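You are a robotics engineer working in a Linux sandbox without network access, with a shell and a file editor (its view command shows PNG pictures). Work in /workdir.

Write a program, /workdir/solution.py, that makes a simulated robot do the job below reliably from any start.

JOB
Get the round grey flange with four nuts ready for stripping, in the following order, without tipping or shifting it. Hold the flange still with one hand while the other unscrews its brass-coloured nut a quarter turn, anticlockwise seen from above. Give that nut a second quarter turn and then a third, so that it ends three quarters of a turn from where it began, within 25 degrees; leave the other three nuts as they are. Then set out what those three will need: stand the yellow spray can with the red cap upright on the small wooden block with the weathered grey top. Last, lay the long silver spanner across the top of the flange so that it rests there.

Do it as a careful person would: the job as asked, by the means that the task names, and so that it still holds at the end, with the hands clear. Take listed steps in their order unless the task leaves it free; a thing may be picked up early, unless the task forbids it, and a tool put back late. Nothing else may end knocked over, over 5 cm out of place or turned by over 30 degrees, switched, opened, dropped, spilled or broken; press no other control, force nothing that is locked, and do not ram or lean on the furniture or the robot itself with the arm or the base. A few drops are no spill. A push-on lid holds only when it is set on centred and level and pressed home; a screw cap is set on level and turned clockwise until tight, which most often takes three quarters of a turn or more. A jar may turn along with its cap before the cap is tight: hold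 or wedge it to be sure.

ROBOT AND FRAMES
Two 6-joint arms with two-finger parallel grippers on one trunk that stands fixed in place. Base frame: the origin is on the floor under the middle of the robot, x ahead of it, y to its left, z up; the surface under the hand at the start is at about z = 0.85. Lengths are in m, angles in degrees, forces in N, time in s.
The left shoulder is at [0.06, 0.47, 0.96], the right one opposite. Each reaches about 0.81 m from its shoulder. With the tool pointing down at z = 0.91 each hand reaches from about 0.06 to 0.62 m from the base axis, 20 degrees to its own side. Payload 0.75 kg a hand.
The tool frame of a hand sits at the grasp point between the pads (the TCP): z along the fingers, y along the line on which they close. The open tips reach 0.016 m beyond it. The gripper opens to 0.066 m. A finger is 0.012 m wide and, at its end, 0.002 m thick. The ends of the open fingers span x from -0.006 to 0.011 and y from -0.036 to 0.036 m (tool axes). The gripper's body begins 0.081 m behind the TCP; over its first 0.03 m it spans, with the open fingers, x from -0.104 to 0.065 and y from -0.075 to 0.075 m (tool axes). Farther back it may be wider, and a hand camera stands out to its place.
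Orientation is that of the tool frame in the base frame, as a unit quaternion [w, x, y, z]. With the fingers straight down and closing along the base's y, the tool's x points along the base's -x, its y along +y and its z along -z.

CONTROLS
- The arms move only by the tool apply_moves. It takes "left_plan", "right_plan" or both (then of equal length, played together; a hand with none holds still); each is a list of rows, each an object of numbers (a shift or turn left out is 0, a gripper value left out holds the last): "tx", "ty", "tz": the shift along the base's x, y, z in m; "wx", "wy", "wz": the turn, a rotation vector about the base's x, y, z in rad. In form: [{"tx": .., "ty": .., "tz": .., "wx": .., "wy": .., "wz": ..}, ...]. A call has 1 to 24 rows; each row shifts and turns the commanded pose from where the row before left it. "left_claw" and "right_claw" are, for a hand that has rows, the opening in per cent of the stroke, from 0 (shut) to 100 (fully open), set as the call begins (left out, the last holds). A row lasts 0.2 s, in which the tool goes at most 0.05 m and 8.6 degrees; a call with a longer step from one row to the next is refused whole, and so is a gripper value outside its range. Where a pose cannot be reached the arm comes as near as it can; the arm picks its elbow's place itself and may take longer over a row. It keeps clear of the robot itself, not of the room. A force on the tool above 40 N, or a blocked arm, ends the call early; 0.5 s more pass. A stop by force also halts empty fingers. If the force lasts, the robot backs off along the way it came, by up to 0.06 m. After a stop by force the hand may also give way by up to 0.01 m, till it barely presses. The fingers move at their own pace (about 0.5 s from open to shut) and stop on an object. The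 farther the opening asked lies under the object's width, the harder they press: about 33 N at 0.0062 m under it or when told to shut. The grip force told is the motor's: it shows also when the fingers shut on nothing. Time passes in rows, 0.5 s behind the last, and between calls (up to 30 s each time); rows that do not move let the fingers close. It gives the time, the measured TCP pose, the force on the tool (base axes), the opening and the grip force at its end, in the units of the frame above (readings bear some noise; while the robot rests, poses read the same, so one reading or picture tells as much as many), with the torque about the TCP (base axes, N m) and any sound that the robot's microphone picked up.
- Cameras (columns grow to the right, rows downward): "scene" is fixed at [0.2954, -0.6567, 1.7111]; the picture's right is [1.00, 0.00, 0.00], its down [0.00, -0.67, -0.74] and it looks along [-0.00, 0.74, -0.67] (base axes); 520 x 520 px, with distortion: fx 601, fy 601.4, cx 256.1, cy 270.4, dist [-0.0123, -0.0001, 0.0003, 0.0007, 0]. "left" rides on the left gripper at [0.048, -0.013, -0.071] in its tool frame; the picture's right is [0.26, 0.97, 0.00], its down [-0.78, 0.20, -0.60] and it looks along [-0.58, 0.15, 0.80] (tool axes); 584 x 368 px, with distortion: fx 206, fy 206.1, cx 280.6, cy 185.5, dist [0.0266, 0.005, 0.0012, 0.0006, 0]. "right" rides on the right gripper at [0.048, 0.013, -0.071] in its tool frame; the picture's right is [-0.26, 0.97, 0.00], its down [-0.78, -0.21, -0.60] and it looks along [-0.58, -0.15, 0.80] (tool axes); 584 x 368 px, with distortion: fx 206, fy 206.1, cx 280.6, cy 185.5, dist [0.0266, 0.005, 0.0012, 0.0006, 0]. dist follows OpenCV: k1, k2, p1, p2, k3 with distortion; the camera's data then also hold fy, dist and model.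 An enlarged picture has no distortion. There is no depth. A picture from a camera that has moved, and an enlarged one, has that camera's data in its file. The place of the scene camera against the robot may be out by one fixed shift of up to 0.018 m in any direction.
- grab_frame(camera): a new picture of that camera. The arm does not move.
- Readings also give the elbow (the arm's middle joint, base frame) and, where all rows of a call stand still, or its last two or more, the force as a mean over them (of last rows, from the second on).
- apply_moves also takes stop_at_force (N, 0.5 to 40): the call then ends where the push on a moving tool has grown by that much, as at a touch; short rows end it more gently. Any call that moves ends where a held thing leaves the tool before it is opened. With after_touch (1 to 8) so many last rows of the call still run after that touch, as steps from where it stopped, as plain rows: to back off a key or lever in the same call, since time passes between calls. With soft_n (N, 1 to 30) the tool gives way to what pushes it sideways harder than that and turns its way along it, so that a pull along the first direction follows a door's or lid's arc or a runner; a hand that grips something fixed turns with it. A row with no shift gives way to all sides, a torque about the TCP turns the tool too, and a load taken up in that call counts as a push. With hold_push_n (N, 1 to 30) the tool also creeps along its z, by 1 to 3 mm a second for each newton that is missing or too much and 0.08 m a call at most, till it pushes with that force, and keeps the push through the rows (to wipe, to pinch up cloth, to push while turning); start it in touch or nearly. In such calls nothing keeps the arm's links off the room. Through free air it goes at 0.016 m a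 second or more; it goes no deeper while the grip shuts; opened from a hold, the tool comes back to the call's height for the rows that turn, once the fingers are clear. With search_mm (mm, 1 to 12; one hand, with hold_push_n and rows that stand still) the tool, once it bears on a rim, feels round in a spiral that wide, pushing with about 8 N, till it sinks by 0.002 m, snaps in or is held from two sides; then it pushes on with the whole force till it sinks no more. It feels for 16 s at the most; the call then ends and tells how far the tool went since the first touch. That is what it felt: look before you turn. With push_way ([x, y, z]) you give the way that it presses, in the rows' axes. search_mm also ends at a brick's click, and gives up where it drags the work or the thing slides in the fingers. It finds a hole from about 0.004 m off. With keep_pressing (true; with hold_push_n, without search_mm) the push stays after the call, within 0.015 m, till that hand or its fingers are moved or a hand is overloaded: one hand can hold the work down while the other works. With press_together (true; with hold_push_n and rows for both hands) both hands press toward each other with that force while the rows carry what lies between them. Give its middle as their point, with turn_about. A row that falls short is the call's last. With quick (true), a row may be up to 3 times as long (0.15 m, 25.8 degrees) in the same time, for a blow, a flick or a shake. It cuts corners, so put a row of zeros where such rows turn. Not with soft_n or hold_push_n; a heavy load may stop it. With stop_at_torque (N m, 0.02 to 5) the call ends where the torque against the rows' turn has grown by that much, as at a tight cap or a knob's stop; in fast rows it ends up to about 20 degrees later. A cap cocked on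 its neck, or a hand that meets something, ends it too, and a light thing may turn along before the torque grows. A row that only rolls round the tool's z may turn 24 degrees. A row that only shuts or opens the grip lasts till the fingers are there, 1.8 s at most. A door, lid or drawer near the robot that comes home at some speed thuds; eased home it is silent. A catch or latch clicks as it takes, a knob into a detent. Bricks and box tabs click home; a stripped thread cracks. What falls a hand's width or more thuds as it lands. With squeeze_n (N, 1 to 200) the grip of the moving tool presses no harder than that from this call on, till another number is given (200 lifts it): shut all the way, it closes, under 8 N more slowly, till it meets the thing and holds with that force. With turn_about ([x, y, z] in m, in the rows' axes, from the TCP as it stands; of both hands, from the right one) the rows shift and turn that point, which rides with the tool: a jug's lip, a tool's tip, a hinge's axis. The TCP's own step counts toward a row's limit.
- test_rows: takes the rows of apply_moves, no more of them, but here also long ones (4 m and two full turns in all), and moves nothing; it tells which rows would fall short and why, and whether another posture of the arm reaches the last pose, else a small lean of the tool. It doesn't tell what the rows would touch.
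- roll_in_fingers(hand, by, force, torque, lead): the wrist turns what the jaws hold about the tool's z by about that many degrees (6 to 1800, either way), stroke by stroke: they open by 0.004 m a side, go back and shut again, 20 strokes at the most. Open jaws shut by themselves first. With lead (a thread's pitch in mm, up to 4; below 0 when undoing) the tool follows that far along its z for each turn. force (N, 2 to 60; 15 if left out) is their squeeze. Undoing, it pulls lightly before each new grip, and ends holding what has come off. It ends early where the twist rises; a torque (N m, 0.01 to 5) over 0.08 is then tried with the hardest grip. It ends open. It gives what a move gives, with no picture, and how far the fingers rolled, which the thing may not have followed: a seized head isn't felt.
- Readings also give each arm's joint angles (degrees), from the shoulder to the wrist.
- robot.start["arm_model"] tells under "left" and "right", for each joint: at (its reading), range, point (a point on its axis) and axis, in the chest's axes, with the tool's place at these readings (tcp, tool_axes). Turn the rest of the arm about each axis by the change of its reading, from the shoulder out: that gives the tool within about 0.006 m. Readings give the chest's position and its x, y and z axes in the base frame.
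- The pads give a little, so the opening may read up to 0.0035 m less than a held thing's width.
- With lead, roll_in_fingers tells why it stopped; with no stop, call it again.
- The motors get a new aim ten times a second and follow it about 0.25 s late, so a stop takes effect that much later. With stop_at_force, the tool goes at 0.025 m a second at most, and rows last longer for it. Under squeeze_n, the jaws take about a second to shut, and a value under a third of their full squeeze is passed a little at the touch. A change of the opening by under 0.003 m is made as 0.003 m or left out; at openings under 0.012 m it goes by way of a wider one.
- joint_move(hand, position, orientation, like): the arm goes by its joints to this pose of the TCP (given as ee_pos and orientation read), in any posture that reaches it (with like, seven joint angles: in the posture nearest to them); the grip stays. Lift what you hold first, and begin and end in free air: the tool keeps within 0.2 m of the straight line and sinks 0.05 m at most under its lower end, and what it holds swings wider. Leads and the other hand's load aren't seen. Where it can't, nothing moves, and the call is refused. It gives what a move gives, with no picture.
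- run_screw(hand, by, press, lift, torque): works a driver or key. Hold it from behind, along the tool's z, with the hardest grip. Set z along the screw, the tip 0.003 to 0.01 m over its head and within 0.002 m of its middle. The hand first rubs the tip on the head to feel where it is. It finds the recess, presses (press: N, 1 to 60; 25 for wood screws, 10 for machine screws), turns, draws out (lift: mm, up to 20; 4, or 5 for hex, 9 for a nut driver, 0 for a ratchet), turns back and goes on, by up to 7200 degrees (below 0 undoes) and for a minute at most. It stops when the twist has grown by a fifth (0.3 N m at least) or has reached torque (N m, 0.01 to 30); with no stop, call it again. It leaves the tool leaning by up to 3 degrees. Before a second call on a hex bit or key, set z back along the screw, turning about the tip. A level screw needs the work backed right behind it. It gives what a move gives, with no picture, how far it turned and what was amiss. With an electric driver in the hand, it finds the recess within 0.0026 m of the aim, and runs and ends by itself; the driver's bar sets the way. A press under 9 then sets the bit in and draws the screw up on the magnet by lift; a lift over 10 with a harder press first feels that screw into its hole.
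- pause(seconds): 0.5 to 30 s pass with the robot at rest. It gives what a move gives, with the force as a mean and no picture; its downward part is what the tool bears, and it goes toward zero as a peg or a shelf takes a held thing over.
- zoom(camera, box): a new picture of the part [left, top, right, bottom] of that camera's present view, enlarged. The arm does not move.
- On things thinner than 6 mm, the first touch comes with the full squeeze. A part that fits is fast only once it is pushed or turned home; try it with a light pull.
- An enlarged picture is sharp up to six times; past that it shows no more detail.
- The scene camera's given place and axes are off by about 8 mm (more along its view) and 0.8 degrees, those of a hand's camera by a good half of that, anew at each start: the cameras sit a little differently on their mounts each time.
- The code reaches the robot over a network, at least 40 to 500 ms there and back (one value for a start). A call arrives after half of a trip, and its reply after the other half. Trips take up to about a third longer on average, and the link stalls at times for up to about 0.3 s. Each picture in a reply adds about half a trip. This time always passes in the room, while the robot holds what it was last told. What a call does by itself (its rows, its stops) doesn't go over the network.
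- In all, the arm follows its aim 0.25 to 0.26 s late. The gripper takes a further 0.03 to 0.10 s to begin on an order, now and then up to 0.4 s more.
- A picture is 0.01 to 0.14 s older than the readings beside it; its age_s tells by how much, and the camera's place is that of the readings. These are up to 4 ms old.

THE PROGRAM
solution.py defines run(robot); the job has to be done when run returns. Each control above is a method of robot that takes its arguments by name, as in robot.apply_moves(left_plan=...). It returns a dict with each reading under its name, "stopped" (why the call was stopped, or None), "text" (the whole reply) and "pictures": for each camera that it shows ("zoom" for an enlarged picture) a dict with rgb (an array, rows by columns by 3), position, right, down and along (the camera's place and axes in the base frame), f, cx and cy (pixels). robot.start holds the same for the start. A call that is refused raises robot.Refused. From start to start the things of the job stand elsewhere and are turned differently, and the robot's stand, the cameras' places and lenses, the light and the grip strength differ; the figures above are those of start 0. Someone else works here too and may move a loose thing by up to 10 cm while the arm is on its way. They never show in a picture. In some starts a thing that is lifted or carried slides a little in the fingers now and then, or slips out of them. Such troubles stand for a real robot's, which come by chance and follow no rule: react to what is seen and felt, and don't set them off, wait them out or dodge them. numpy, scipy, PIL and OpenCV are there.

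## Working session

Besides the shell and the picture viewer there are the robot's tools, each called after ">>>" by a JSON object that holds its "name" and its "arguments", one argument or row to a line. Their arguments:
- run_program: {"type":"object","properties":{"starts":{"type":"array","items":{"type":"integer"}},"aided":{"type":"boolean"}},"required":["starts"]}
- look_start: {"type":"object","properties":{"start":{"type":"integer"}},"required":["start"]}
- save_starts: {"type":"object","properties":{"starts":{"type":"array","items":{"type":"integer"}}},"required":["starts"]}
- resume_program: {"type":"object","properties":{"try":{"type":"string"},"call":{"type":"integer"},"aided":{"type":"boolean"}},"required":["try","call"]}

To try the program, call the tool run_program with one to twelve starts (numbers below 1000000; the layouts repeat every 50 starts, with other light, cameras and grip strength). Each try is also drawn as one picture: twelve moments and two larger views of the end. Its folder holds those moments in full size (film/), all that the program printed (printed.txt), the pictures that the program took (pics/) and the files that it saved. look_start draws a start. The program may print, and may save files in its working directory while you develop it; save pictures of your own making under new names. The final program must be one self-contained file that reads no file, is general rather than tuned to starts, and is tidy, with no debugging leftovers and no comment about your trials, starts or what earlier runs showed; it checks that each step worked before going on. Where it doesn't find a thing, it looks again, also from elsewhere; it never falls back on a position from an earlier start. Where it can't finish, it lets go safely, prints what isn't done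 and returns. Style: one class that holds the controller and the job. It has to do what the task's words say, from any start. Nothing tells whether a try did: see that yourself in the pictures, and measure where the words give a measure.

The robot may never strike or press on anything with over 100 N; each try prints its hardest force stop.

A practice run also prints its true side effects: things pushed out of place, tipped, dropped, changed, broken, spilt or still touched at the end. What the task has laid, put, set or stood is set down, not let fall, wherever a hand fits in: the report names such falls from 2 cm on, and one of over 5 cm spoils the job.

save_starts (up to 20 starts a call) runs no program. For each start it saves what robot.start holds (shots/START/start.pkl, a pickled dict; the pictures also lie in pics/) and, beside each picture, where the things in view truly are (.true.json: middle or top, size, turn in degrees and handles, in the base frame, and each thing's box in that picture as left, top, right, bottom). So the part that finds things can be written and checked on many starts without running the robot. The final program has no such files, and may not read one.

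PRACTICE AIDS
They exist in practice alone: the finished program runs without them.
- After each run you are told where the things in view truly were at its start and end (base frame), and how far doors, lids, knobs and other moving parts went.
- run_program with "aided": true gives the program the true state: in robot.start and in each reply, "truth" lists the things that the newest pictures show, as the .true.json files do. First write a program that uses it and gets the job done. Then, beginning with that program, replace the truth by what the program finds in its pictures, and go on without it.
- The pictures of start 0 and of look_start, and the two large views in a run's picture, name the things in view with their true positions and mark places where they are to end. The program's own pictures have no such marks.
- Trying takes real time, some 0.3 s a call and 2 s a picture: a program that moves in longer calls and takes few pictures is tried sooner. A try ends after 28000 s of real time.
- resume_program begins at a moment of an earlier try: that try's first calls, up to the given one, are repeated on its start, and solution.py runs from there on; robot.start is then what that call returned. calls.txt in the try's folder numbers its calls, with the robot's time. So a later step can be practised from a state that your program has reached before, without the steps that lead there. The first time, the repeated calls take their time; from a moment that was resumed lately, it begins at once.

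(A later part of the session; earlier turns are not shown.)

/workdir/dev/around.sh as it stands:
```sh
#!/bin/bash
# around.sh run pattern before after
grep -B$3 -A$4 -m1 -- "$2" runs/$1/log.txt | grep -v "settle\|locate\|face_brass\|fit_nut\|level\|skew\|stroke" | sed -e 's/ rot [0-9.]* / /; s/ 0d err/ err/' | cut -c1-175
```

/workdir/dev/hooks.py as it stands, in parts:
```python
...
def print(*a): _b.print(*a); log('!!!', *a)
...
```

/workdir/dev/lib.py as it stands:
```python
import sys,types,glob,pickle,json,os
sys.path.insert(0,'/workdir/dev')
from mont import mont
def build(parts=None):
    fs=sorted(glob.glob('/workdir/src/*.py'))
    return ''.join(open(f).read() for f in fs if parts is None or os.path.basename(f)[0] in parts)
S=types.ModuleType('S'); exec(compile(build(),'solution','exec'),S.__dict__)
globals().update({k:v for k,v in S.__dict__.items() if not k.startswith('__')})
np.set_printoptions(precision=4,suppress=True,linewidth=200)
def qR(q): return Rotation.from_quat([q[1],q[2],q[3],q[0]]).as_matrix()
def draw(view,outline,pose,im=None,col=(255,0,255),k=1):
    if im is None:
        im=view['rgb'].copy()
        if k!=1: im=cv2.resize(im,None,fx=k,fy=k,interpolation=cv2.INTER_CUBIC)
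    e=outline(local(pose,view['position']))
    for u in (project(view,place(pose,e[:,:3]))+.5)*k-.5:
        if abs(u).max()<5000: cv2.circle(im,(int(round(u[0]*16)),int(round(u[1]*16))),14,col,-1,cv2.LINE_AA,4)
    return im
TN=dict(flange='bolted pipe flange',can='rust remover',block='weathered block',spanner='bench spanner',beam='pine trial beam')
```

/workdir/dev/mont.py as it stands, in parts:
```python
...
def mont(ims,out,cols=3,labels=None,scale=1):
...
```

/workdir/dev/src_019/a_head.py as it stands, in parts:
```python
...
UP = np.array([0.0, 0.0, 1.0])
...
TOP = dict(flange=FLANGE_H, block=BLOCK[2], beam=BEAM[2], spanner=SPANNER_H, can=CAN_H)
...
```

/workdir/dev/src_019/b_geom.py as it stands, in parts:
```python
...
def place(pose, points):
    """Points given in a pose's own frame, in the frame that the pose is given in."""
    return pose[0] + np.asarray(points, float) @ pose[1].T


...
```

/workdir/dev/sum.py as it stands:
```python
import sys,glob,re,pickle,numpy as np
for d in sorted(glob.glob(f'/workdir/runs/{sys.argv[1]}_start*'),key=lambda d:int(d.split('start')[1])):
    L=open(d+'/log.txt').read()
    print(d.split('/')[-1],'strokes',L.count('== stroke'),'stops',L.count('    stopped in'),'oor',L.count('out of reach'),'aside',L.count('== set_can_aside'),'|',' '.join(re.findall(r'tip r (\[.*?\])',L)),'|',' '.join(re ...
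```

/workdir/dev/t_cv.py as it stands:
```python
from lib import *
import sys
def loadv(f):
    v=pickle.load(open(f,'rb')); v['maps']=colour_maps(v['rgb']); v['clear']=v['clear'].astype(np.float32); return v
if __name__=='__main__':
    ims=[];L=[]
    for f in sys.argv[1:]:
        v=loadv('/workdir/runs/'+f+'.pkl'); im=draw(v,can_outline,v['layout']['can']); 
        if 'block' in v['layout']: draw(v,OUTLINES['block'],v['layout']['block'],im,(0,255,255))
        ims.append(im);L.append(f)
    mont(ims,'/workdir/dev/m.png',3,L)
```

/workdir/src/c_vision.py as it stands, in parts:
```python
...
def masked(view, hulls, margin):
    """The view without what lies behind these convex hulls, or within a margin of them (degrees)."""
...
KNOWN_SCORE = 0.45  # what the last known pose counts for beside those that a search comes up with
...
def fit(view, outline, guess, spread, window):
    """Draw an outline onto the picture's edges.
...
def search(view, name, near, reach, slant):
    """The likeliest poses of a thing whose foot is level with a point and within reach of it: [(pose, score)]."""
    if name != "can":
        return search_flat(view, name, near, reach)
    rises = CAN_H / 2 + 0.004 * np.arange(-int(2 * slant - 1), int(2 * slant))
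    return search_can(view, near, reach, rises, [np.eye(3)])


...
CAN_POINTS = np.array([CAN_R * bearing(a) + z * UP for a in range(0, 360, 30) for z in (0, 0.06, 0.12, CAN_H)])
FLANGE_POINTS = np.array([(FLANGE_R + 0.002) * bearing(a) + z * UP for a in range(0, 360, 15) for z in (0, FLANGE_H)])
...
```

>>> {"name": "run_program", "arguments": {
  "starts": [31,32,33,34,0,1,23,26],
  "aided": true
}}

```text
start 31: the program ran to its end; ended at 372 s after 224 calls; force stops 0; side effects: none; picture: runs/022_start31/film.png
truly, at the start (base frame, m): bolted pipe flange middle [0.327, 0.114, 0.867], turned -39.0 degrees; brass flange nut middle [0.321, 0.168, 0.896], turned to 1080.0 degrees (shut 0.0, open 1440.0); rust remover middle [0.316, -0.227, 0.967], turned -157.0 degrees; weathered block middle [0.343, -0.058, 0.87], turned -178.0 degrees; bench spanner middle [0.32, 0.427, 0.853], turned -72.0 degrees; nut collar middle [0.321, 0.168, 0.89], slid to 0.0053 (shut -0.001, open 0.009); zinc flange nut middle [0.273, 0.108, 0.891], turned to -0.0 degrees (shut 0.0, open 1440.0); nut collar middle [0.273, 0.108, 0.885], slid to -0.0 (shut -0.001, open 0.009); rusty flange nut middle [0.381, 0.12, 0.891], turned to -0.0 degrees (shut 0.0, open 1440.0); nut collar middle [0.381, 0.12, 0.885], slid to -0.0 (shut -0.001, open 0.009); black flange nut middle [0.333, 0.06, 0.891], turned to -0.0 degrees (shut 0.0, open 1440.0); nut collar middle [0.333, 0.06, 0.885], slid to -0.0 (shut -0.001, open 0.009); impact wrench socket middle [0.568, -0.622, 1.087], turned to 0.0 degrees (shut 0.0, open 360.0); first brass screw middle [0.54, -0.35, 0.931], slid to 0.0 (shut 0.0, open 0.029); trigger middle [0.641, -0.516, 1.029], slid to -0.0 (shut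 0.0, open 0.008); second brass screw middle [0.54, -0.27, 0.931], slid to 0.0 (shut 0.0, open 0.029)
truly, at the end (base frame, m): bolted pipe flange middle [0.327, 0.114, 0.867], turned -38.0 degrees; brass flange nut middle [0.32, 0.168, 0.898], turned to 1348.5 degrees (shut 0.0, open 1440.0); rust remover middle [0.342, -0.056, 1.008], turned -143.0 degrees; weathered block middle [0.343, -0.058, 0.87], turned -178.0 degrees; bench spanner middle [0.324, 0.108, 0.887], turned -128.0 degrees; impact wrench socket middle [0.568, -0.622, 1.087], turned to 0.0 degrees (shut 0.0, open 360.0); nut collar middle [0.32, 0.168, 0.892], slid to 0.0066 (shut -0.001, open 0.009); impact driver chuck middle [0.606, -0.732, 1.087], turned to 0.0 degrees (shut 0.0, open 360.0); trigger middle [0.641, -0.516, 1.029], slid to -0.0 (shut 0.0, open 0.008); trigger middle [0.641, -0.624, 1.029], slid to -0.0 (shut 0.0, open 0.008); bracket with rivet middle [0.53, 0.39, 0.885], turned 90.0 degrees; rusty flange nut middle [0.38, 0.12, 0.891], turned to -0.0 degrees (shut 0.0, open 1440.0); zinc flange nut middle [0.273, 0.108, 0.891], turned to -0.0 degrees (shut 0.0, open 1440.0); nut collar middle [0.38, 0.12, 0.885], slid to -0.0 (shut -0.001, open 0.009); nut collar middle [0.273, 0.108, 0.885], slid to -0.0 (shut -0.001, open 0.009); impact wrench middle [0.666, -0.625, 1.019], turned 178.0 degrees
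truly, parts that move: brass flange nut turns from 0 (shut) to 1440 (open) degrees: 1080 at the start, 1080 to 1348.5 on the way, 1348.5 at the end; nut collar slides from -1 (shut) to 9 (open) mm: 5.3 at the start, -0 to 6.6 on the way, -0 at the end; zinc flange nut turns from 0 (shut) to 1440 (open) degrees: -0 at the start, -0 to -0 on the way, -0 at the end; rusty flange nut turns from 0 (shut) to 1440 (open) degrees: -0 at the start, -0 to -0 on the way, -0 at the end; black flange nut turns from 0 (shut) to 1440 (open) degrees: -0 at the start, -0 to -0 on the way, -0 at the end; impact wrench socket turns from 0 (shut) to 360 (open) degrees: 0 at the start, 0 to 0 on the way, 0 at the end; first brass screw slides from 0 (shut) to 29 (open) mm: 0 at the start, 0 to 0 on the way, 0 at the end; trigger slides from 0 (shut) to 8 (open) mm: -0 at the start, -0 to -0 on the way, -0 at the end
Trouble: the spanner is not between the fingers.
Done: the nut is turned by 271 degrees, the can and the spanner are set out.

start 32: the program ran to its end; ended at 486 s after 244 calls; force stops 7, the hardest at 40 N; side effects: none; picture: runs/022_start32/film.png
truly, at the start (base frame, m): bolted pipe flange middle [0.573, 0.121, 0.867], turned -100.0 degrees; brass flange nut middle [0.617, 0.152, 0.896], turned to 1080.0 degrees (shut 0.0, open 1440.0); rust remover middle [0.335, -0.263, 0.967], turned 60.0 degrees; weathered block middle [0.295, 0.0, 0.87], turned 79.0 degrees; bench spanner middle [0.37, 0.316, 0.853], turned -60.0 degrees; inner nail middle [0.54, -0.1, 0.93], slid to 0.0 (shut 0.0, open 0.03); outer nail middle [0.54, -0.03, 0.93], slid to 0.0 (shut 0.0, open 0.03); black flange nut middle [0.529, 0.09, 0.891], turned to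 -0.0 degrees (shut 0.0, open 1440.0); zinc flange nut middle [0.542, 0.165, 0.891], turned to -0.0 degrees (shut 0.0, open 1440.0); nut collar middle [0.529, 0.09, 0.885], slid to -0.0 (shut -0.001, open 0.009); nut collar middle [0.542, 0.165, 0.885], slid to -0.0 (shut -0.001, open 0.009); black screw middle [0.54, -0.19, 0.902], slid to 0.029 (shut 0.0, open 0.029); pine trial beam middle [0.54, -0.19, 0.885], turned 90.0 degrees; second brass screw middle [0.54, -0.27, 0.931], slid to 0.0 (shut 0.0, open 0.029); rusty flange nut middle [0.604, 0.077, 0.891], turned to -0.0 degrees (shut 0.0, open 1440.0); nut collar middle [0.617, 0.152, 0.89], slid to 0.0053 (shut -0.001, open 0.009)
truly, at the end (base frame, m): bolted pipe flange middle [0.572, 0.122, 0.867], turned -98.0 degrees; brass flange nut middle [0.615, 0.155, 0.898], turned to 1347.1 degrees (shut 0.0, open 1440.0); rust remover middle [0.294, 0.002, 1.008], turned 86.0 degrees; weathered block middle [0.295, 0.0, 0.87], turned 79.0 degrees; bench spanner middle [0.556, 0.124, 0.887], turned -6.0 degrees; impact wrench socket middle [0.568, -0.622, 1.087], turned to 0.0 degrees (shut 0.0, open 360.0); impact driver chuck middle [0.606, -0.732, 1.087], turned to 0.0 degrees (shut 0.0, open 360.0); trigger middle [0.641, -0.624, 1.029], slid to -0.0 (shut 0.0, open 0.008); bracket with rivet middle [0.53, 0.39, 0.885], turned 90.0 degrees; impact wrench middle [0.666, -0.625, 1.019], turned 178.0 degrees; first brass screw middle [0.54, -0.35, 0.931], slid to 0.0 (shut 0.0, open 0.029); cordless drill chuck middle [0.586, -0.838, 1.087], turned to 0.0 degrees (shut 0.0, open 360.0); trigger middle [0.641, -0.734, 1.029], slid to -0.0 (shut 0.0, open 0.008); cordless riveter middle [0.65, -0.515, 1.012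], turned -179.0 degrees; direction switch middle [0.662, -0.741, 1.051], slid to 0.006 (shut -0.006, open 0.006); zinc flange nut middle [0.54, 0.166, 0.891], turned to -0.0 degrees (shut 0.0, open 1440.0)
truly, parts that move: brass flange nut turns from 0 (shut) to 1440 (open) degrees: 1080 at the start, 1080 to 1347.3 on the way, 1347.1 at the end; inner nail slides from 0 (shut) to 30 (open) mm: 0 at the start, 0 to 0 on the way, 0 at the end; outer nail slides from 0 (shut) to 30 (open) mm: 0 at the start, 0 to 0 on the way, 0 at the end; black flange nut turns from 0 (shut) to 1440 (open) degrees: -0 at the start, -0 to -0 on the way, -0 at the end; zinc flange nut turns from 0 (shut) to 1440 (open) degrees: -0 at the start, -0 to -0 on the way, -0 at the end; nut collar slides from -1 (shut) to 9 (open) mm: -0 at the start, -0 to 6.5 on the way, -0 at the end; black screw slides from 0 (shut) to 29 (open) mm: 29 at the start, 29 to 29 on the way, 29 at the end; second brass screw slides from 0 (shut) to 29 (open) mm: 0 at the start, 0 to 0 on the way, 0 at the end
Trouble: the spanner is not between the fingers.
Trouble: the spanner is not under the fingers.
Done: the nut is turned by 267 degrees, the can and the spanner are set out.

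start 33: the program ran to its end; ended at 460 s after 265 calls; force stops 0; side effects: none; picture: runs/022_start33/film.png
truly, at the start (base frame, m): bolted pipe flange middle [0.422, 0.135, 0.867], turned 79.0 degrees; brass flange nut middle [0.377, 0.105, 0.896], turned to 1080.0 degrees (shut 0.0, open 1440.0); rust remover middle [0.326, -0.263, 0.967], turned 139.0 degrees; weathered block middle [0.405, -0.096, 0.87], turned -74.0 degrees; bench spanner middle [0.276, 0.3, 0.853], turned -90.0 degrees; nut collar middle [0.377, 0.105, 0.89], slid to 0.0053 (shut -0.001, open 0.009); rusty flange nut middle [0.391, 0.18, 0.891], turned to -0.0 degrees (shut 0.0, open 1440.0); nut collar middle [0.391, 0.18, 0.885], slid to -0.0 (shut -0.001, open 0.009); zinc flange nut middle [0.452, 0.091, 0.891], turned to -0.0 degrees (shut 0.0, open 1440.0); nut collar middle [0.452, 0.091, 0.885], slid to -0.0 (shut -0.001, open 0.009); black flange nut middle [0.466, 0.166, 0.891], turned to -0.0 degrees (shut 0.0, open 1440.0); nut collar middle [0.466, 0.166, 0.885], slid to -0.0 (shut -0.001, open 0.009); outer nail middle [0.59, -0.08, 0.93], slid to 0.0 (shut 0.0, open 0.03); inner nail middle [0.59, -0.15, 0.93], slid to 0.0 (shut 0.0, open 0.03); black screw middle [0.59, -0.24, 0.902], slid to 0.029 (shut 0.0, open 0.029); pine trial beam middle [0.59, -0.24, 0.885], turned 90.0 degrees
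truly, at the end (base frame, m): bolted pipe flange middle [0.423, 0.134, 0.867], turned 80.0 degrees; brass flange nut middle [0.379, 0.103, 0.898], turned to 1351.6 degrees (shut 0.0, open 1440.0); rust remover middle [0.405, -0.096, 1.008], turned 147.0 degrees; weathered block middle [0.405, -0.096, 0.87], turned -74.0 degrees; bench spanner middle [0.438, 0.132, 0.887], turned -11.0 degrees; impact wrench socket middle [0.619, -0.671, 1.087], turned to 0.0 degrees (shut 0.0, open 360.0); rusty flange nut middle [0.392, 0.178, 0.891], turned to -0.0 degrees (shut 0.0, open 1440.0); nut collar middle [0.392, 0.178, 0.885], slid to -0.0 (shut -0.001, open 0.009); black flange nut middle [0.467, 0.166, 0.891], turned to -0.0 degrees (shut 0.0, open 1440.0); nut collar middle [0.467, 0.166, 0.885], slid to -0.0 (shut -0.001, open 0.009); nut collar middle [0.379, 0.103, 0.892], slid to 0.0066 (shut -0.001, open 0.009); bracket with rivet middle [0.58, 0.34, 0.885], turned 90.0 degrees; trigger middle [0.692, -0.565, 1.029], slid to -0.0 (shut 0.0, open 0.008); cable splice middle [0.56, 0.52, 0.857], turned 90.0 degrees; impact driver chuck middle [0.656, -0.781, 1.087], turned to 0.0 degrees (shut 0.0, open 360.0); zinc flange nut middle [0.454, 0.09, 0.891], turned to -0.0 degrees (shut 0.0, open 1440.0)
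truly, parts that move: brass flange nut turns from 0 (shut) to 1440 (open) degrees: 1080 at the start, 1079.8 to 1351.9 on the way, 1351.6 at the end; nut collar slides from -1 (shut) to 9 (open) mm: 5.3 at the start, -0 to 6.6 on the way, 6.6 at the end; rusty flange nut turns from 0 (shut) to 1440 (open) degrees: -0 at the start, -0 to -0 on the way, -0 at the end; zinc flange nut turns from 0 (shut) to 1440 (open) degrees: -0 at the start, -0 to -0 on the way, -0 at the end; black flange nut turns from 0 (shut) to 1440 (open) degrees: -0 at the start, -0 to -0 on the way, -0 at the end; outer nail slides from 0 (shut) to 30 (open) mm: 0 at the start, 0 to 0 on the way, 0 at the end; inner nail slides from 0 (shut) to 30 (open) mm: 0 at the start, 0 to 0 on the way, 0 at the end; black screw slides from 0 (shut) to 29 (open) mm: 29 at the start, 29 to 29 on the way, 29 at the end
Done: the nut is turned by 269 degrees, the can and the spanner are set out.

start 34: the program ran to its end; ended at 387 s after 230 calls; force stops 0; side effects: none; picture: runs/022_start34/film.png
truly, at the start (base frame, m): bolted pipe flange middle [0.486, 0.212, 0.867], turned -78.0 degrees; brass flange nut middle [0.515, 0.257, 0.896], turned to 1080.0 degrees (shut 0.0, open 1440.0); rust remover middle [0.361, -0.322, 0.967], turned 19.0 degrees; weathered block middle [0.343, -0.097, 0.87], turned 7.0 degrees; bench spanner middle [0.329, 0.188, 0.853], turned -84.0 degrees; zinc flange nut middle [0.441, 0.241, 0.891], turned to -0.0 degrees (shut 0.0, open 1440.0); black flange nut middle [0.457, 0.167, 0.891], turned to -0.0 degrees (shut 0.0, open 1440.0); nut collar middle [0.441, 0.241, 0.885], slid to -0.0 (shut -0.001, open 0.009); nut collar middle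 [0.457, 0.167, 0.885], slid to -0.0 (shut -0.001, open 0.009); impact wrench socket middle [0.568, -0.622, 1.087], turned to 0.0 degrees (shut 0.0, open 360.0); nut collar middle [0.515, 0.257, 0.89], slid to 0.0053 (shut -0.001, open 0.009); rusty flange nut middle [0.531, 0.183, 0.891], turned to -0.0 degrees (shut 0.0, open 1440.0); nut collar middle [0.531, 0.183, 0.885], slid to -0.0 (shut -0.001, open 0.009); first brass screw middle [0.54, -0.35, 0.931], slid to 0.0 (shut 0.0, open 0.029); trigger middle [0.641, -0.516, 1.029], slid to -0.0 (shut 0.0, open 0.008); outer nail middle [0.54, -0.03, 0.93], slid to 0.0 (shut 0.0, open 0.03)
truly, at the end (base frame, m): bolted pipe flange middle [0.486, 0.212, 0.867], turned -78.0 degrees; brass flange nut middle [0.515, 0.258, 0.898], turned to 1349.1 degrees (shut 0.0, open 1440.0); rust remover middle [0.344, -0.094, 1.008], turned 48.0 degrees; weathered block middle [0.343, -0.097, 0.87], turned 7.0 degrees; bench spanner middle [0.489, 0.212, 0.887], turned 11.0 degrees; impact wrench socket middle [0.568, -0.622, 1.087], turned to 0.0 degrees (shut 0.0, open 360.0); zinc flange nut middle [0.44, 0.241, 0.891], turned to -0.0 degrees (shut 0.0, open 1440.0); nut collar middle [0.44, 0.241, 0.885], slid to -0.0 (shut -0.001, open 0.009); impact driver chuck middle [0.606, -0.732, 1.087], turned to 0.0 degrees (shut 0.0, open 360.0); nut collar middle [0.515, 0.258, 0.892], slid to 0.0066 (shut -0.001, open 0.009); trigger middle [0.641, -0.624, 1.029], slid to -0.0 (shut 0.0, open 0.008); bracket with rivet middle [0.53, 0.39, 0.885], turned 90.0 degrees; black flange nut middle [0.457, 0.166, 0.891], turned to -0.0 degrees (shut 0.0, open 1440.0); nut collar middle [0.457, 0.166, 0.885], slid to -0.0 (shut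 -0.001, open 0.009); first brass screw middle [0.542, -0.367, 0.931], slid to 0.0 (shut 0.0, open 0.029); impact wrench middle [0.666, -0.625, 1.019], turned 178.0 degrees
truly, parts that move: brass flange nut turns from 0 (shut) to 1440 (open) degrees: 1080 at the start, 1080 to 1349.1 on the way, 1349.1 at the end; zinc flange nut turns from 0 (shut) to 1440 (open) degrees: -0 at the start, -0 to -0 on the way, -0 at the end; black flange nut turns from 0 (shut) to 1440 (open) degrees: -0 at the start, -0 to -0 on the way, -0 at the end; nut collar slides from -1 (shut) to 9 (open) mm: -0 at the start, -0 to 6.6 on the way, -0 at the end; impact wrench socket turns from 0 (shut) to 360 (open) degrees: 0 at the start, 0 to 0 on the way, 0 at the end; rusty flange nut turns from 0 (shut) to 1440 (open) degrees: -0 at the start, -0 to -0 on the way, -0 at the end; first brass screw slides from 0 (shut) to 29 (open) mm: 0 at the start, 0 to 0 on the way, 0 at the end; trigger slides from 0 (shut) to 8 (open) mm: -0 at the start, -0 to -0 on the way, -0 at the end
Trouble: the spanner is not where it was.
Done: the nut is turned by 271 degrees, the can and the spanner are set out.

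start 0: the program ran to its end; ended at 580 s after 284 calls; force stops 1, the hardest at 40 N; side effects: none; picture: runs/022_start0/film.png
truly, at the start (base frame, m): bolted pipe flange middle [0.567, 0.163, 0.867], turned -118.0 degrees; brass flange nut middle [0.619, 0.179, 0.896], turned to 1080.0 degrees (shut 0.0, open 1440.0); rust remover middle [0.29, -0.157, 0.967], turned -124.0 degrees; weathered block middle [0.377, -0.007, 0.87], turned 68.0 degrees; bench spanner middle [0.397, 0.29, 0.853], turned -76.0 degrees; black flange nut middle [0.515, 0.147, 0.891], turned to -0.0 degrees (shut 0.0, open 1440.0); impact wrench socket middle [0.568, -0.622, 1.087], turned to 0.0 degrees (shut 0.0, open 360.0); zinc flange nut middle [0.551, 0.215, 0.891], turned to -0.0 degrees (shut 0.0, open 1440.0); first brass screw middle [0.54, -0.35, 0.931], slid to 0.0 (shut 0.0, open 0.029); trigger middle [0.641, -0.516, 1.029], slid to -0.0 (shut 0.0, open 0.008); rusty flange nut middle [0.583, 0.111, 0.891], turned to -0.0 degrees (shut 0.0, open 1440.0); outer nail middle [0.54, -0.03, 0.93], slid to 0.0 (shut 0.0, open 0.03); nut collar middle [0.583, 0.111, 0.885], slid to -0.0 (shut -0.001, open 0.009); second brass screw middle [0.54, -0.27, 0.931], slid to 0.0 (shut 0.0, open 0.029); trigger middle [0.641, -0.624, 1.029], slid to -0.0 (shut 0.0, open 0.008); cordless riveter middle [0.65, -0.515, 1.012], turned -179.0 degrees
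truly, at the end (base frame, m): bolted pipe flange middle [0.566, 0.164, 0.867], turned -116.0 degrees; brass flange nut middle [0.617, 0.182, 0.898], turned to 1346.6 degrees (shut 0.0, open 1440.0); rust remover middle [0.376, -0.006, 1.008], turned -117.0 degrees; weathered block middle [0.377, -0.007, 0.87], turned 68.0 degrees; bench spanner middle [0.572, 0.161, 0.887], turned -23.0 degrees; impact wrench socket middle [0.568, -0.622, 1.087], turned to 0.0 degrees (shut 0.0, open 360.0); impact driver chuck middle [0.606, -0.732, 1.087], turned to 0.0 degrees (shut 0.0, open 360.0); bracket with rivet middle [0.53, 0.39, 0.885], turned 90.0 degrees; trigger middle [0.641, -0.516, 1.029], slid to -0.0 (shut 0.0, open 0.008); trigger middle [0.641, -0.624, 1.029], slid to -0.0 (shut 0.0, open 0.008); zinc flange nut middle [0.548, 0.216, 0.891], turned to -0.0 degrees (shut 0.0, open 1440.0); nut collar middle [0.548, 0.216, 0.885], slid to -0.0 (shut -0.001, open 0.009); impact wrench middle [0.666, -0.625, 1.019], turned 178.0 degrees; first brass screw middle [0.54, -0.35, 0.931], slid to 0.0 (shut 0.0, open 0.029); cordless riveter middle [0.65, -0.515, 1.012], turned -179.0 degrees; cordless drill chuck middle [0.586, -0.838, 1.087], turned to 0.0 degrees (shut 0.0, open 360.0)
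truly, parts that move: brass flange nut turns from 0 (shut) to 1440 (open) degrees: 1080 at the start, 1079.8 to 1346.6 on the way, 1346.6 at the end; black flange nut turns from 0 (shut) to 1440 (open) degrees: -0 at the start, -0 to -0 on the way, -0 at the end; impact wrench socket turns from 0 (shut) to 360 (open) degrees: 0 at the start, 0 to 0 on the way, 0 at the end; zinc flange nut turns from 0 (shut) to 1440 (open) degrees: -0 at the start, -0 to -0 on the way, -0 at the end; first brass screw slides from 0 (shut) to 29 (open) mm: 0 at the start, 0 to 0 on the way, 0 at the end; trigger slides from 0 (shut) to 8 (open) mm: -0 at the start, -0 to -0 on the way, -0 at the end; rusty flange nut turns from 0 (shut) to 1440 (open) degrees: -0 at the start, -0 to -0 on the way, -0 at the end; outer nail slides from 0 (shut) to 30 (open) mm: 0 at the start, 0 to 0 on the way, 0 at the end
Trouble: the spanner is not where it was.
Trouble: the spanner is not where it was.
Trouble: the spanner is not where it was.
Trouble: the spanner is not where it was.
Trouble: the spanner is not where it was.
Trouble: the spanner is not where it was.
Trouble: the spanner is not where it was.
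Trouble: the spanner is not where it was.
Not done: laying the spanner across the flange.

start 1: the program ran to its end; ended at 413 s after 250 calls; force stops 0; side effects: none; picture: runs/022_start1/film.png
truly, at the start (base frame, m): bolted pipe flange middle [0.533, 0.185, 0.867], turned -87.0 degrees; brass flange nut middle [0.569, 0.225, 0.896], turned to 1080.0 degrees (shut 0.0, open 1440.0); rust remover middle [0.421, -0.227, 0.967], turned 75.0 degrees; weathered block middle [0.294, -0.062, 0.87], turned -178.0 degrees; bench spanner middle [0.36, 0.46, 0.853], turned 115.0 degrees; zinc flange nut middle [0.493, 0.221, 0.891], turned to -0.0 degrees (shut 0.0, open 1440.0); nut collar middle [0.493, 0.221, 0.885], slid to -0.0 (shut -0.001, open 0.009); black flange nut middle [0.497, 0.145, 0.891], turned to -0.0 degrees (shut 0.0, open 1440.0); outer nail middle [0.54, -0.03, 0.93], slid to 0.0 (shut 0.0, open 0.03); inner nail middle [0.54, -0.1, 0.93], slid to 0.0 (shut 0.0, open 0.03); nut collar middle [0.569, 0.225, 0.89], slid to 0.0053 (shut -0.001, open 0.009); bracket with rivet middle [0.53, 0.39, 0.885], turned 90.0 degrees; rusty flange nut middle [0.573, 0.149, 0.891], turned to -0.0 degrees (shut 0.0, open 1440.0); pine trial beam middle [0.54, -0.19, 0.885], turned 90.0 degrees; second brass screw middle [0.54, -0.27, 0.931], slid to 0.0 (shut 0.0, open 0.029); first brass screw middle [0.54, -0.35, 0.931], slid to 0.0 (shut 0.0, open 0.029)
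truly, at the end (base frame, m): bolted pipe flange middle [0.533, 0.185, 0.867], turned -87.0 degrees; brass flange nut middle [0.569, 0.225, 0.898], turned to 1346.6 degrees (shut 0.0, open 1440.0); rust remover middle [0.301, -0.055, 1.008], turned 103.0 degrees; weathered block middle [0.294, -0.062, 0.87], turned -178.0 degrees; bench spanner middle [0.538, 0.186, 0.887], turned -177.0 degrees; impact wrench socket middle [0.568, -0.622, 1.087], turned to 0.0 degrees (shut 0.0, open 360.0); impact driver chuck middle [0.606, -0.732, 1.087], turned to 0.0 degrees (shut 0.0, open 360.0); trigger middle [0.641, -0.516, 1.029], slid to -0.0 (shut 0.0, open 0.008); zinc flange nut middle [0.493, 0.221, 0.891], turned to -0.0 degrees (shut 0.0, open 1440.0); trigger middle [0.641, -0.624, 1.029], slid to -0.0 (shut 0.0, open 0.008); nut collar middle [0.493, 0.221, 0.885], slid to -0.0 (shut -0.001, open 0.009); bracket with rivet middle [0.53, 0.39, 0.885], turned 90.0 degrees; impact wrench middle [0.666, -0.625, 1.019], turned 178.0 degrees; cordless drill chuck middle [0.586, -0.838, 1.087], turned to 0.0 degrees (shut 0.0, open 360.0); first brass screw middle [0.54, -0.35, 0.931], slid to 0.0 (shut 0.0, open 0.029); trigger middle [0.641, -0.734, 1.029], slid to -0.0 (shut 0.0, open 0.008)
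truly, parts that move: brass flange nut turns from 0 (shut) to 1440 (open) degrees: 1080 at the start, 1079.7 to 1347.5 on the way, 1346.6 at the end; zinc flange nut turns from 0 (shut) to 1440 (open) degrees: -0 at the start, -0 to -0 on the way, -0 at the end; nut collar slides from -1 (shut) to 9 (open) mm: -0 at the start, -0 to 6.6 on the way, -0 at the end; black flange nut turns from 0 (shut) to 1440 (open) degrees: -0 at the start, -0 to -0 on the way, -0 at the end; outer nail slides from 0 (shut) to 30 (open) mm: 0 at the start, 0 to 0 on the way, 0 at the end; inner nail slides from 0 (shut) to 30 (open) mm: 0 at the start, 0 to 0 on the way, 0 at the end; rusty flange nut turns from 0 (shut) to 1440 (open) degrees: -0 at the start, -0 to -0 on the way, -0 at the end; second brass screw slides from 0 (shut) to 29 (open) mm: 0 at the start, 0 to 0 on the way, 0 at the end
Trouble: the spanner is not under the fingers.
Done: the nut is turned by 268 degrees, the can and the spanner are set out.

start 23: the program ran to its end; ended at 1115 s after 397 calls; force stops 0; side effects: none; picture: runs/022_start23/film.png
truly, at the start (base frame, m): bolted pipe flange middle [0.558, 0.23, 0.867], turned -2.0 degrees; brass flange nut middle [0.521, 0.269, 0.896], turned to 1080.0 degrees (shut 0.0, open 1440.0); rust remover middle [0.295, -0.249, 0.967], turned -116.0 degrees; weathered block middle [0.367, 0.056, 0.87], turned 43.0 degrees; bench spanner middle [0.426, 0.444, 0.853], turned 88.0 degrees; impact wrench socket middle [0.568, -0.572, 1.087], turned to 0.0 degrees (shut 0.0, open 360.0); trigger middle [0.641, -0.466, 1.029], slid to -0.0 (shut 0.0, open 0.008); first brass screw middle [0.54, -0.3, 0.931], slid to 0.0 (shut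 0.0, open 0.029); zinc flange nut middle [0.519, 0.193, 0.891], turned to -0.0 degrees (shut 0.0, open 1440.0); impact driver chuck middle [0.606, -0.682, 1.087], turned to 0.0 degrees (shut 0.0, open 360.0); trigger middle [0.641, -0.574, 1.029], slid to -0.0 (shut 0.0, open 0.008); cordless riveter middle [0.65, -0.465, 1.012], turned -179.0 degrees; impact wrench middle [0.666, -0.575, 1.019], turned 178.0 degrees; bracket with rivet middle [0.53, 0.44, 0.885], turned 90.0 degrees; rusty flange nut middle [0.597, 0.267, 0.891], turned to -0.0 degrees (shut 0.0, open 1440.0); second brass screw middle [0.54, -0.22, 0.931], slid to 0.0 (shut 0.0, open 0.029)
truly, at the end (base frame, m): bolted pipe flange middle [0.558, 0.23, 0.867], turned -2.0 degrees; brass flange nut middle [0.521, 0.269, 0.898], turned to 1349.8 degrees (shut 0.0, open 1440.0); rust remover middle [0.345, 0.05, 1.008], turned -101.0 degrees; weathered block middle [0.342, 0.046, 0.87], turned 42.0 degrees; bench spanner middle [0.56, 0.224, 0.887], turned 88.0 degrees; impact wrench socket middle [0.568, -0.572, 1.087], turned to 0.0 degrees (shut 0.0, open 360.0); impact driver chuck middle [0.606, -0.682, 1.087], turned to 0.0 degrees (shut 0.0, open 360.0); nut collar middle [0.521, 0.269, 0.892], slid to 0.0066 (shut -0.001, open 0.009); cordless drill chuck middle [0.586, -0.788, 1.087], turned to 0.0 degrees (shut 0.0, open 360.0); bracket with rivet middle [0.53, 0.44, 0.885], turned 90.0 degrees; zinc flange nut middle [0.519, 0.193, 0.891], turned to -0.0 degrees (shut 0.0, open 1440.0); trigger middle [0.641, -0.684, 1.029], slid to -0.0 (shut 0.0, open 0.008); nut collar middle [0.519, 0.193, 0.885], slid to -0.0 (shut -0.001, open 0.009); impact wrench middle [0.666, -0.575, 1.019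], turned 178.0 degrees; direction switch middle [0.662, -0.691, 1.051], slid to 0.006 (shut -0.006, open 0.006); rusty flange nut middle [0.597, 0.267, 0.891], turned to -0.0 degrees (shut 0.0, open 1440.0)
truly, parts that move: brass flange nut turns from 0 (shut) to 1440 (open) degrees: 1080 at the start, 1080 to 1349.8 on the way, 1349.8 at the end; impact wrench socket turns from 0 (shut) to 360 (open) degrees: 0 at the start, 0 to 0 on the way, 0 at the end; trigger slides from 0 (shut) to 8 (open) mm: -0 at the start, -0 to -0 on the way, -0 at the end; first brass screw slides from 0 (shut) to 29 (open) mm: 0 at the start, 0 to 0 on the way, 0 at the end; zinc flange nut turns from 0 (shut) to 1440 (open) degrees: -0 at the start, -0 to -0 on the way, -0 at the end; impact driver chuck turns from 0 (shut) to 360 (open) degrees: 0 at the start, 0 to 0 on the way, 0 at the end; rusty flange nut turns from 0 (shut) to 1440 (open) degrees: -0 at the start, -0 to -0 on the way, -0 at the end; second brass screw slides from 0 (shut) to 29 (open) mm: 0 at the start, 0 to 0 on the way, 0 at the end
Trouble: the right hand missed the flange's top.
Trouble: the right hand missed the flange's top.
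Trouble: the right hand missed the flange's top.
Trouble: the right hand missed the flange's top.
Trouble: the right hand missed the flange's top.
Trouble: the spanner is not where it was.
Trouble: the spanner is not where it was.
Trouble: the spanner is not where it was.
Done: the nut is turned by 272 degrees, the can and the spanner are set out.

start 26: the program ran to its end; ended at 574 s after 264 calls; force stops 0; side effects: none; picture: runs/022_start26/film.png
truly, at the start (base frame, m): bolted pipe flange middle [0.558, 0.193, 0.867], turned 176.0 degrees; brass flange nut middle [0.594, 0.152, 0.896], turned to 1080.0 degrees (shut 0.0, open 1440.0); rust remover middle [0.351, -0.235, 0.967], turned 76.0 degrees; weathered block middle [0.383, 0.062, 0.87], turned -36.0 degrees; bench spanner middle [0.332, 0.33, 0.853], turned 139.0 degrees; black flange nut middle [0.522, 0.234, 0.891], turned to -0.0 degrees (shut 0.0, open 1440.0); nut collar middle [0.522, 0.234, 0.885], slid to -0.0 (shut -0.001, open 0.009); rusty flange nut middle [0.517, 0.157, 0.891], turned to -0.0 degrees (shut 0.0, open 1440.0); nut collar middle [0.517, 0.157, 0.885], slid to -0.0 (shut -0.001, open 0.009); inner nail middle [0.59, -0.05, 0.93], slid to 0.0 (shut 0.0, open 0.03); zinc flange nut middle [0.599, 0.229, 0.891], turned to -0.0 degrees (shut 0.0, open 1440.0); outer nail middle [0.59, 0.02, 0.93], slid to 0.0 (shut 0.0, open 0.03); nut collar middle [0.599, 0.229, 0.885], slid to -0.0 (shut -0.001, open 0.009); nut collar middle [0.594, 0.152, 0.89], slid to 0.0053 (shut -0.001, open 0.009); black screw middle [0.59, -0.14, 0.902], slid to 0.029 (shut 0.0, open 0.029); pine trial beam middle [0.59, -0.14, 0.885], turned 90.0 degrees
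truly, at the end (base frame, m): bolted pipe flange middle [0.558, 0.194, 0.867], turned 177.0 degrees; brass flange nut middle [0.595, 0.154, 0.898], turned to 1348.1 degrees (shut 0.0, open 1440.0); rust remover middle [0.384, 0.062, 1.008], turned 96.0 degrees; weathered block middle [0.383, 0.062, 0.87], turned -36.0 degrees; bench spanner middle [0.562, 0.195, 0.887], turned 178.0 degrees; impact wrench socket middle [0.618, -0.572, 1.087], turned to 0.0 degrees (shut 0.0, open 360.0); impact driver chuck middle [0.656, -0.682, 1.087], turned to 0.0 degrees (shut 0.0, open 360.0); black flange nut middle [0.522, 0.234, 0.891], turned to -0.0 degrees (shut 0.0, open 1440.0); nut collar middle [0.522, 0.234, 0.885], slid to -0.0 (shut -0.001, open 0.009); cordless drill chuck middle [0.636, -0.788, 1.087], turned to 0.0 degrees (shut 0.0, open 360.0); trigger middle [0.691, -0.574, 1.029], slid to -0.0 (shut 0.0, open 0.008); rusty flange nut middle [0.518, 0.158, 0.891], turned to -0.0 degrees (shut 0.0, open 1440.0); bracket with rivet middle [0.58, 0.44, 0.885], turned 90.0 degrees; nut collar middle [0.518, 0.158, 0.885], slid to -0.0 (shut -0.001, open 0.009); trigger middle [0.691, -0.684, 1.029], slid to -0.0 (shut 0.0, open 0.008); zinc flange nut middle [0.598, 0.231, 0.891], turned to -0.0 degrees (shut 0.0, open 1440.0)
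truly, parts that move: brass flange nut turns from 0 (shut) to 1440 (open) degrees: 1080 at the start, 1078.9 to 1348.1 on the way, 1348.1 at the end; black flange nut turns from 0 (shut) to 1440 (open) degrees: -0 at the start, -0 to -0 on the way, -0 at the end; nut collar slides from -1 (shut) to 9 (open) mm: -0 at the start, -0 to 6.6 on the way, -0 at the end; rusty flange nut turns from 0 (shut) to 1440 (open) degrees: -0 at the start, -0 to -0 on the way, -0 at the end; inner nail slides from 0 (shut) to 30 (open) mm: 0 at the start, 0 to 0 on the way, 0 at the end; zinc flange nut turns from 0 (shut) to 1440 (open) degrees: -0 at the start, -0 to -0 on the way, -0 at the end; outer nail slides from 0 (shut) to 30 (open) mm: 0 at the start, 0 to 0 on the way, 0 at the end; black screw slides from 0 (shut) to 29 (open) mm: 29 at the start, 29 to 29 on the way, 29 at the end
Done: the nut is turned by 270 degrees, the can and the spanner are set out.
```

```bash
cd /workdir; python3 dev/sum.py 022; for s in 0 34 23; do echo --- $s; grep -B3 "spanner is not where" runs/022_start$s/log.txt | grep "  v\|best_fit" | cut -c1-100 | head -8; done; dev/around.sh 022_start0 "spanner is not where" 8 14 | cut -c1-150
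```

```text
022_start0 strokes 11 stops 1 oor 0 aside 1 | [56.5 -0.3] |  
022_start1 strokes 17 stops 0 oor 0 aside 0 | [61.1 0.6] | 3.7 0
022_start23 strokes 12 stops 0 oor 5 aside 1 | [74.4 9.5] [74.3 18.9] [76.0 6.1] [81.0 -12.6] [80.4 -7.0] [73.3 3.0] | -0.8 0
022_start26 strokes 13 stops 0 oor 0 aside 0 | [63.3 0.2] | 0.5 0
022_start31 strokes 12 stops 1 oor 0 aside 0 | [56.8 0.6] | -0.3 0
022_start32 strokes 9 stops 8 oor 0 aside 0 | [59.3 0.5] | -1.8 0
022_start33 strokes 19 stops 0 oor 0 aside 1 | [60.1 1.8] | 0.6 0
022_start34 strokes 12 stops 0 oor 0 aside 0 | [58.0 1.1] | -1.2 0
--- 0
  v241_left
  > best_fit (spanner, 2) -> None
  > best_fit (spanner, 6) -> None
  v247_left
  > best_fit (spanner, 2) -> None
  > best_fit (spanner, 6) -> None
  v253_left
  > best_fit (spanner, 2) -> None
--- 34
  v196_left
  > best_fit (spanner, 2) -> None
  > best_fit (spanner, 6) -> None
--- 23
  v377_left
  > best_fit (spanner, 2) -> None
  > best_fit (spanner, 6) -> None
  v383_left
  > best_fit (spanner, 2) -> None
  > best_fit (spanner, 6) -> None
  v389_left
  > best_fit (spanner, 2) -> None
  = slope -0.2 in at_rest [567.9 159.6 885.9]
#237 t424 L1 left_claw=48.5 [571.7 158.7 897.0] cmd [0.0 0.0 0.0] err [-0.2 0.4 -3.7] F [6 -2 6] gap 31.7 0N o [1181.2] 1 
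#238 t428 L13 [557.0 164.2 958.3] cmd [-13.3 8.2 88.6] 1d err [-1.4 -2.7 -27.3] F [17 -12 -1] gap 31.7 0N o [1181.2] 0 
#239 t429 L1 left_claw=100.0 [557.6 165.3 960.4] cmd [0.0 0.0 0.0] err [0.6 1.1 2.1] F [0 0 -6] gap 65.5 0N o [1181.3] 0 
#240 t432 L16 [517.0 192.2 1054.1] cmd [-46.7 29.1 87.8] 7d err [6.1 -2.2 5.9] F [26 -15 8] gap 65.5 0N o [1181.4] 0 
  v241_left
  > best_fit (spanner, 2) -> None
  > best_fit (spanner, 6) -> None
!!! Trouble: the spanner is not where it was.
== withdraw
#242 t440 L15 [305.3 381.9 1178.6] cmd [-212.7 188.9 104.1] 11d err [1.0 0.8 20.4] F [10 -5 9] gap 65.5 0N o [1181.5] 0 
== lay_spanner
  v243_scene
  > best_fit (flange, 0.8) -> ([566.4 164.1 848.8] yaw 0.0 tilt 0.3)
  v244_scene
  > fit (([566.5 162.4 849.8] yaw 0.0 tilt 0.5), 0.8533, 1) moved [0.1 -1.6 1.0]
  > best_fit (spanner, 0.8) -> ([572.0 156.5 886.6] yaw -24.3 tilt 0.2)
  = slope -0.2 in at_rest [572.0 156.5 886.6]
#245 t448 L1 left_claw=100.0 [304.1 382.5 1178.2] cmd [0.0 0.0 0.0] err [-1.2 0.6 -0.4] F [6 -4 5] gap 65.5 0N o [1181.7] 0 
#246 t452 L15 [505.5 196.9 1048.6] cmd [206.6 -188.4 -130.0] 11d err [-5.2 2.8 0.4] F [-20 14 -10] gap 65.5 0N o [1181.7] 0 
  v247_left
```

```bash
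cd /workdir/dev; cat t_spl.py | head -40; cat > t_tmp.py <<'E'
from t_cv import *
ims=[];L=[]
for a in sys.argv[1:]:
    run,n=a.split('/'); v=loadv(glob.glob(f'/workdir/runs/{run}/v{int(n):03d}*')[0]); lay=v['layout']
    im=draw(v,spanner_outline,lay['spanner']); draw(v,flange_outline,lay['flange'],im,(0,255,0))
    m=masked(v,[place(lay['flange'],FLANGE_POINTS),place(lay['can'],CAN_POINTS)],0)
    cands=search(m,'spanner',lay['flange'][0]+TOP['flange']*UP,0.07,2)+[(lay['spanner'],KNOWN_SCORE)]
    out=[]
    for slant in (2,6):
      best=None
      for p,sc in cands:
        f,s,vis=fit(m,spanner_outline,p,[0.02,0.02,0.004*slant,slant,slant,8],0.008); mt=0.85*s*min(1,vis/0.4)+0.15*sc
        if best is None or mt>best[0]: best=(mt,s,vis,sc,f)
      out.append(np.round(best[:4],2))
    draw(v,spanner_outline,best[4],im,(0,255,255)); print(a,out,'unmasked',np.round(fit(v,spanner_outline,best[4],[0.02,0.02,0.008,2,2,8],0.004)[1:],2))
    ims.append(im);L.append(a)
mont(ims,'/workdir/dev/m.png',3,L,1)
E
OMP_NUM_THREADS=1 python3 t_tmp.py 022_start0/241 022_start0/247 022_start34/196 022_start23/377 022_start23/383 022_start23/389
```

```text
from t_cv import *
import time
for run in sys.argv[1:]:
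    fs=sorted(glob.glob(f'/workdir/runs/{run}/v*.pkl'))
    vs=[loadv(f) for f in fs]
    lay=vs[-1]['layout']
    views=[v for v,f in zip(vs,fs) if f.endswith('scene.pkl') and v['rgb'].shape[0]==520 and v['f']<700][-6:]+[vs[-1]]
    t=time.time(); pl=plan_places(lay,views,[]); grip,across=plan_spanner(lay,views,[])
    print(run,len(views),[(round(c,2),round(yaw_of(a)),(a[0][:2]*1000).round()) for c,a in pl],'->',grip[0],round(yaw_of(across)),'pitch',np.degrees(np.arcsin(-grip[1][2,2])).round(),f'{time.time()-t:.1f}s')
022_start0/241 [array([0.52, 0.53, 0.44, 0.45]), array([0.53, 0.54, 0.45, 0.45])] unmasked [0.34 0.84]
022_start0/247 [array([0.54, 0.56, 0.48, 0.45]), array([0.51, 0.54, 0.48, 0.32])] unmasked [0.35 0.9 ]
022_start34/196 [array([0.32, 0.31, 0.39, 0.45]), array([0.3 , 0.28, 0.4 , 0.45])] unmasked [0.22 0.8 ]
022_start23/377 [array([0.65, 0.96, 0.29, 0.45]), array([0.65, 0.96, 0.29, 0.45])] unmasked [0.5  0.67]
022_start23/383 [array([0.66, 0.96, 0.29, 0.45]), array([0.66, 0.96, 0.29, 0.45])] unmasked [0.53 0.68]
022_start23/389 [array([0.65, 0.93, 0.3 , 0.45]), array([0.65, 0.96, 0.29, 0.45])] unmasked [0.53 0.68]
```

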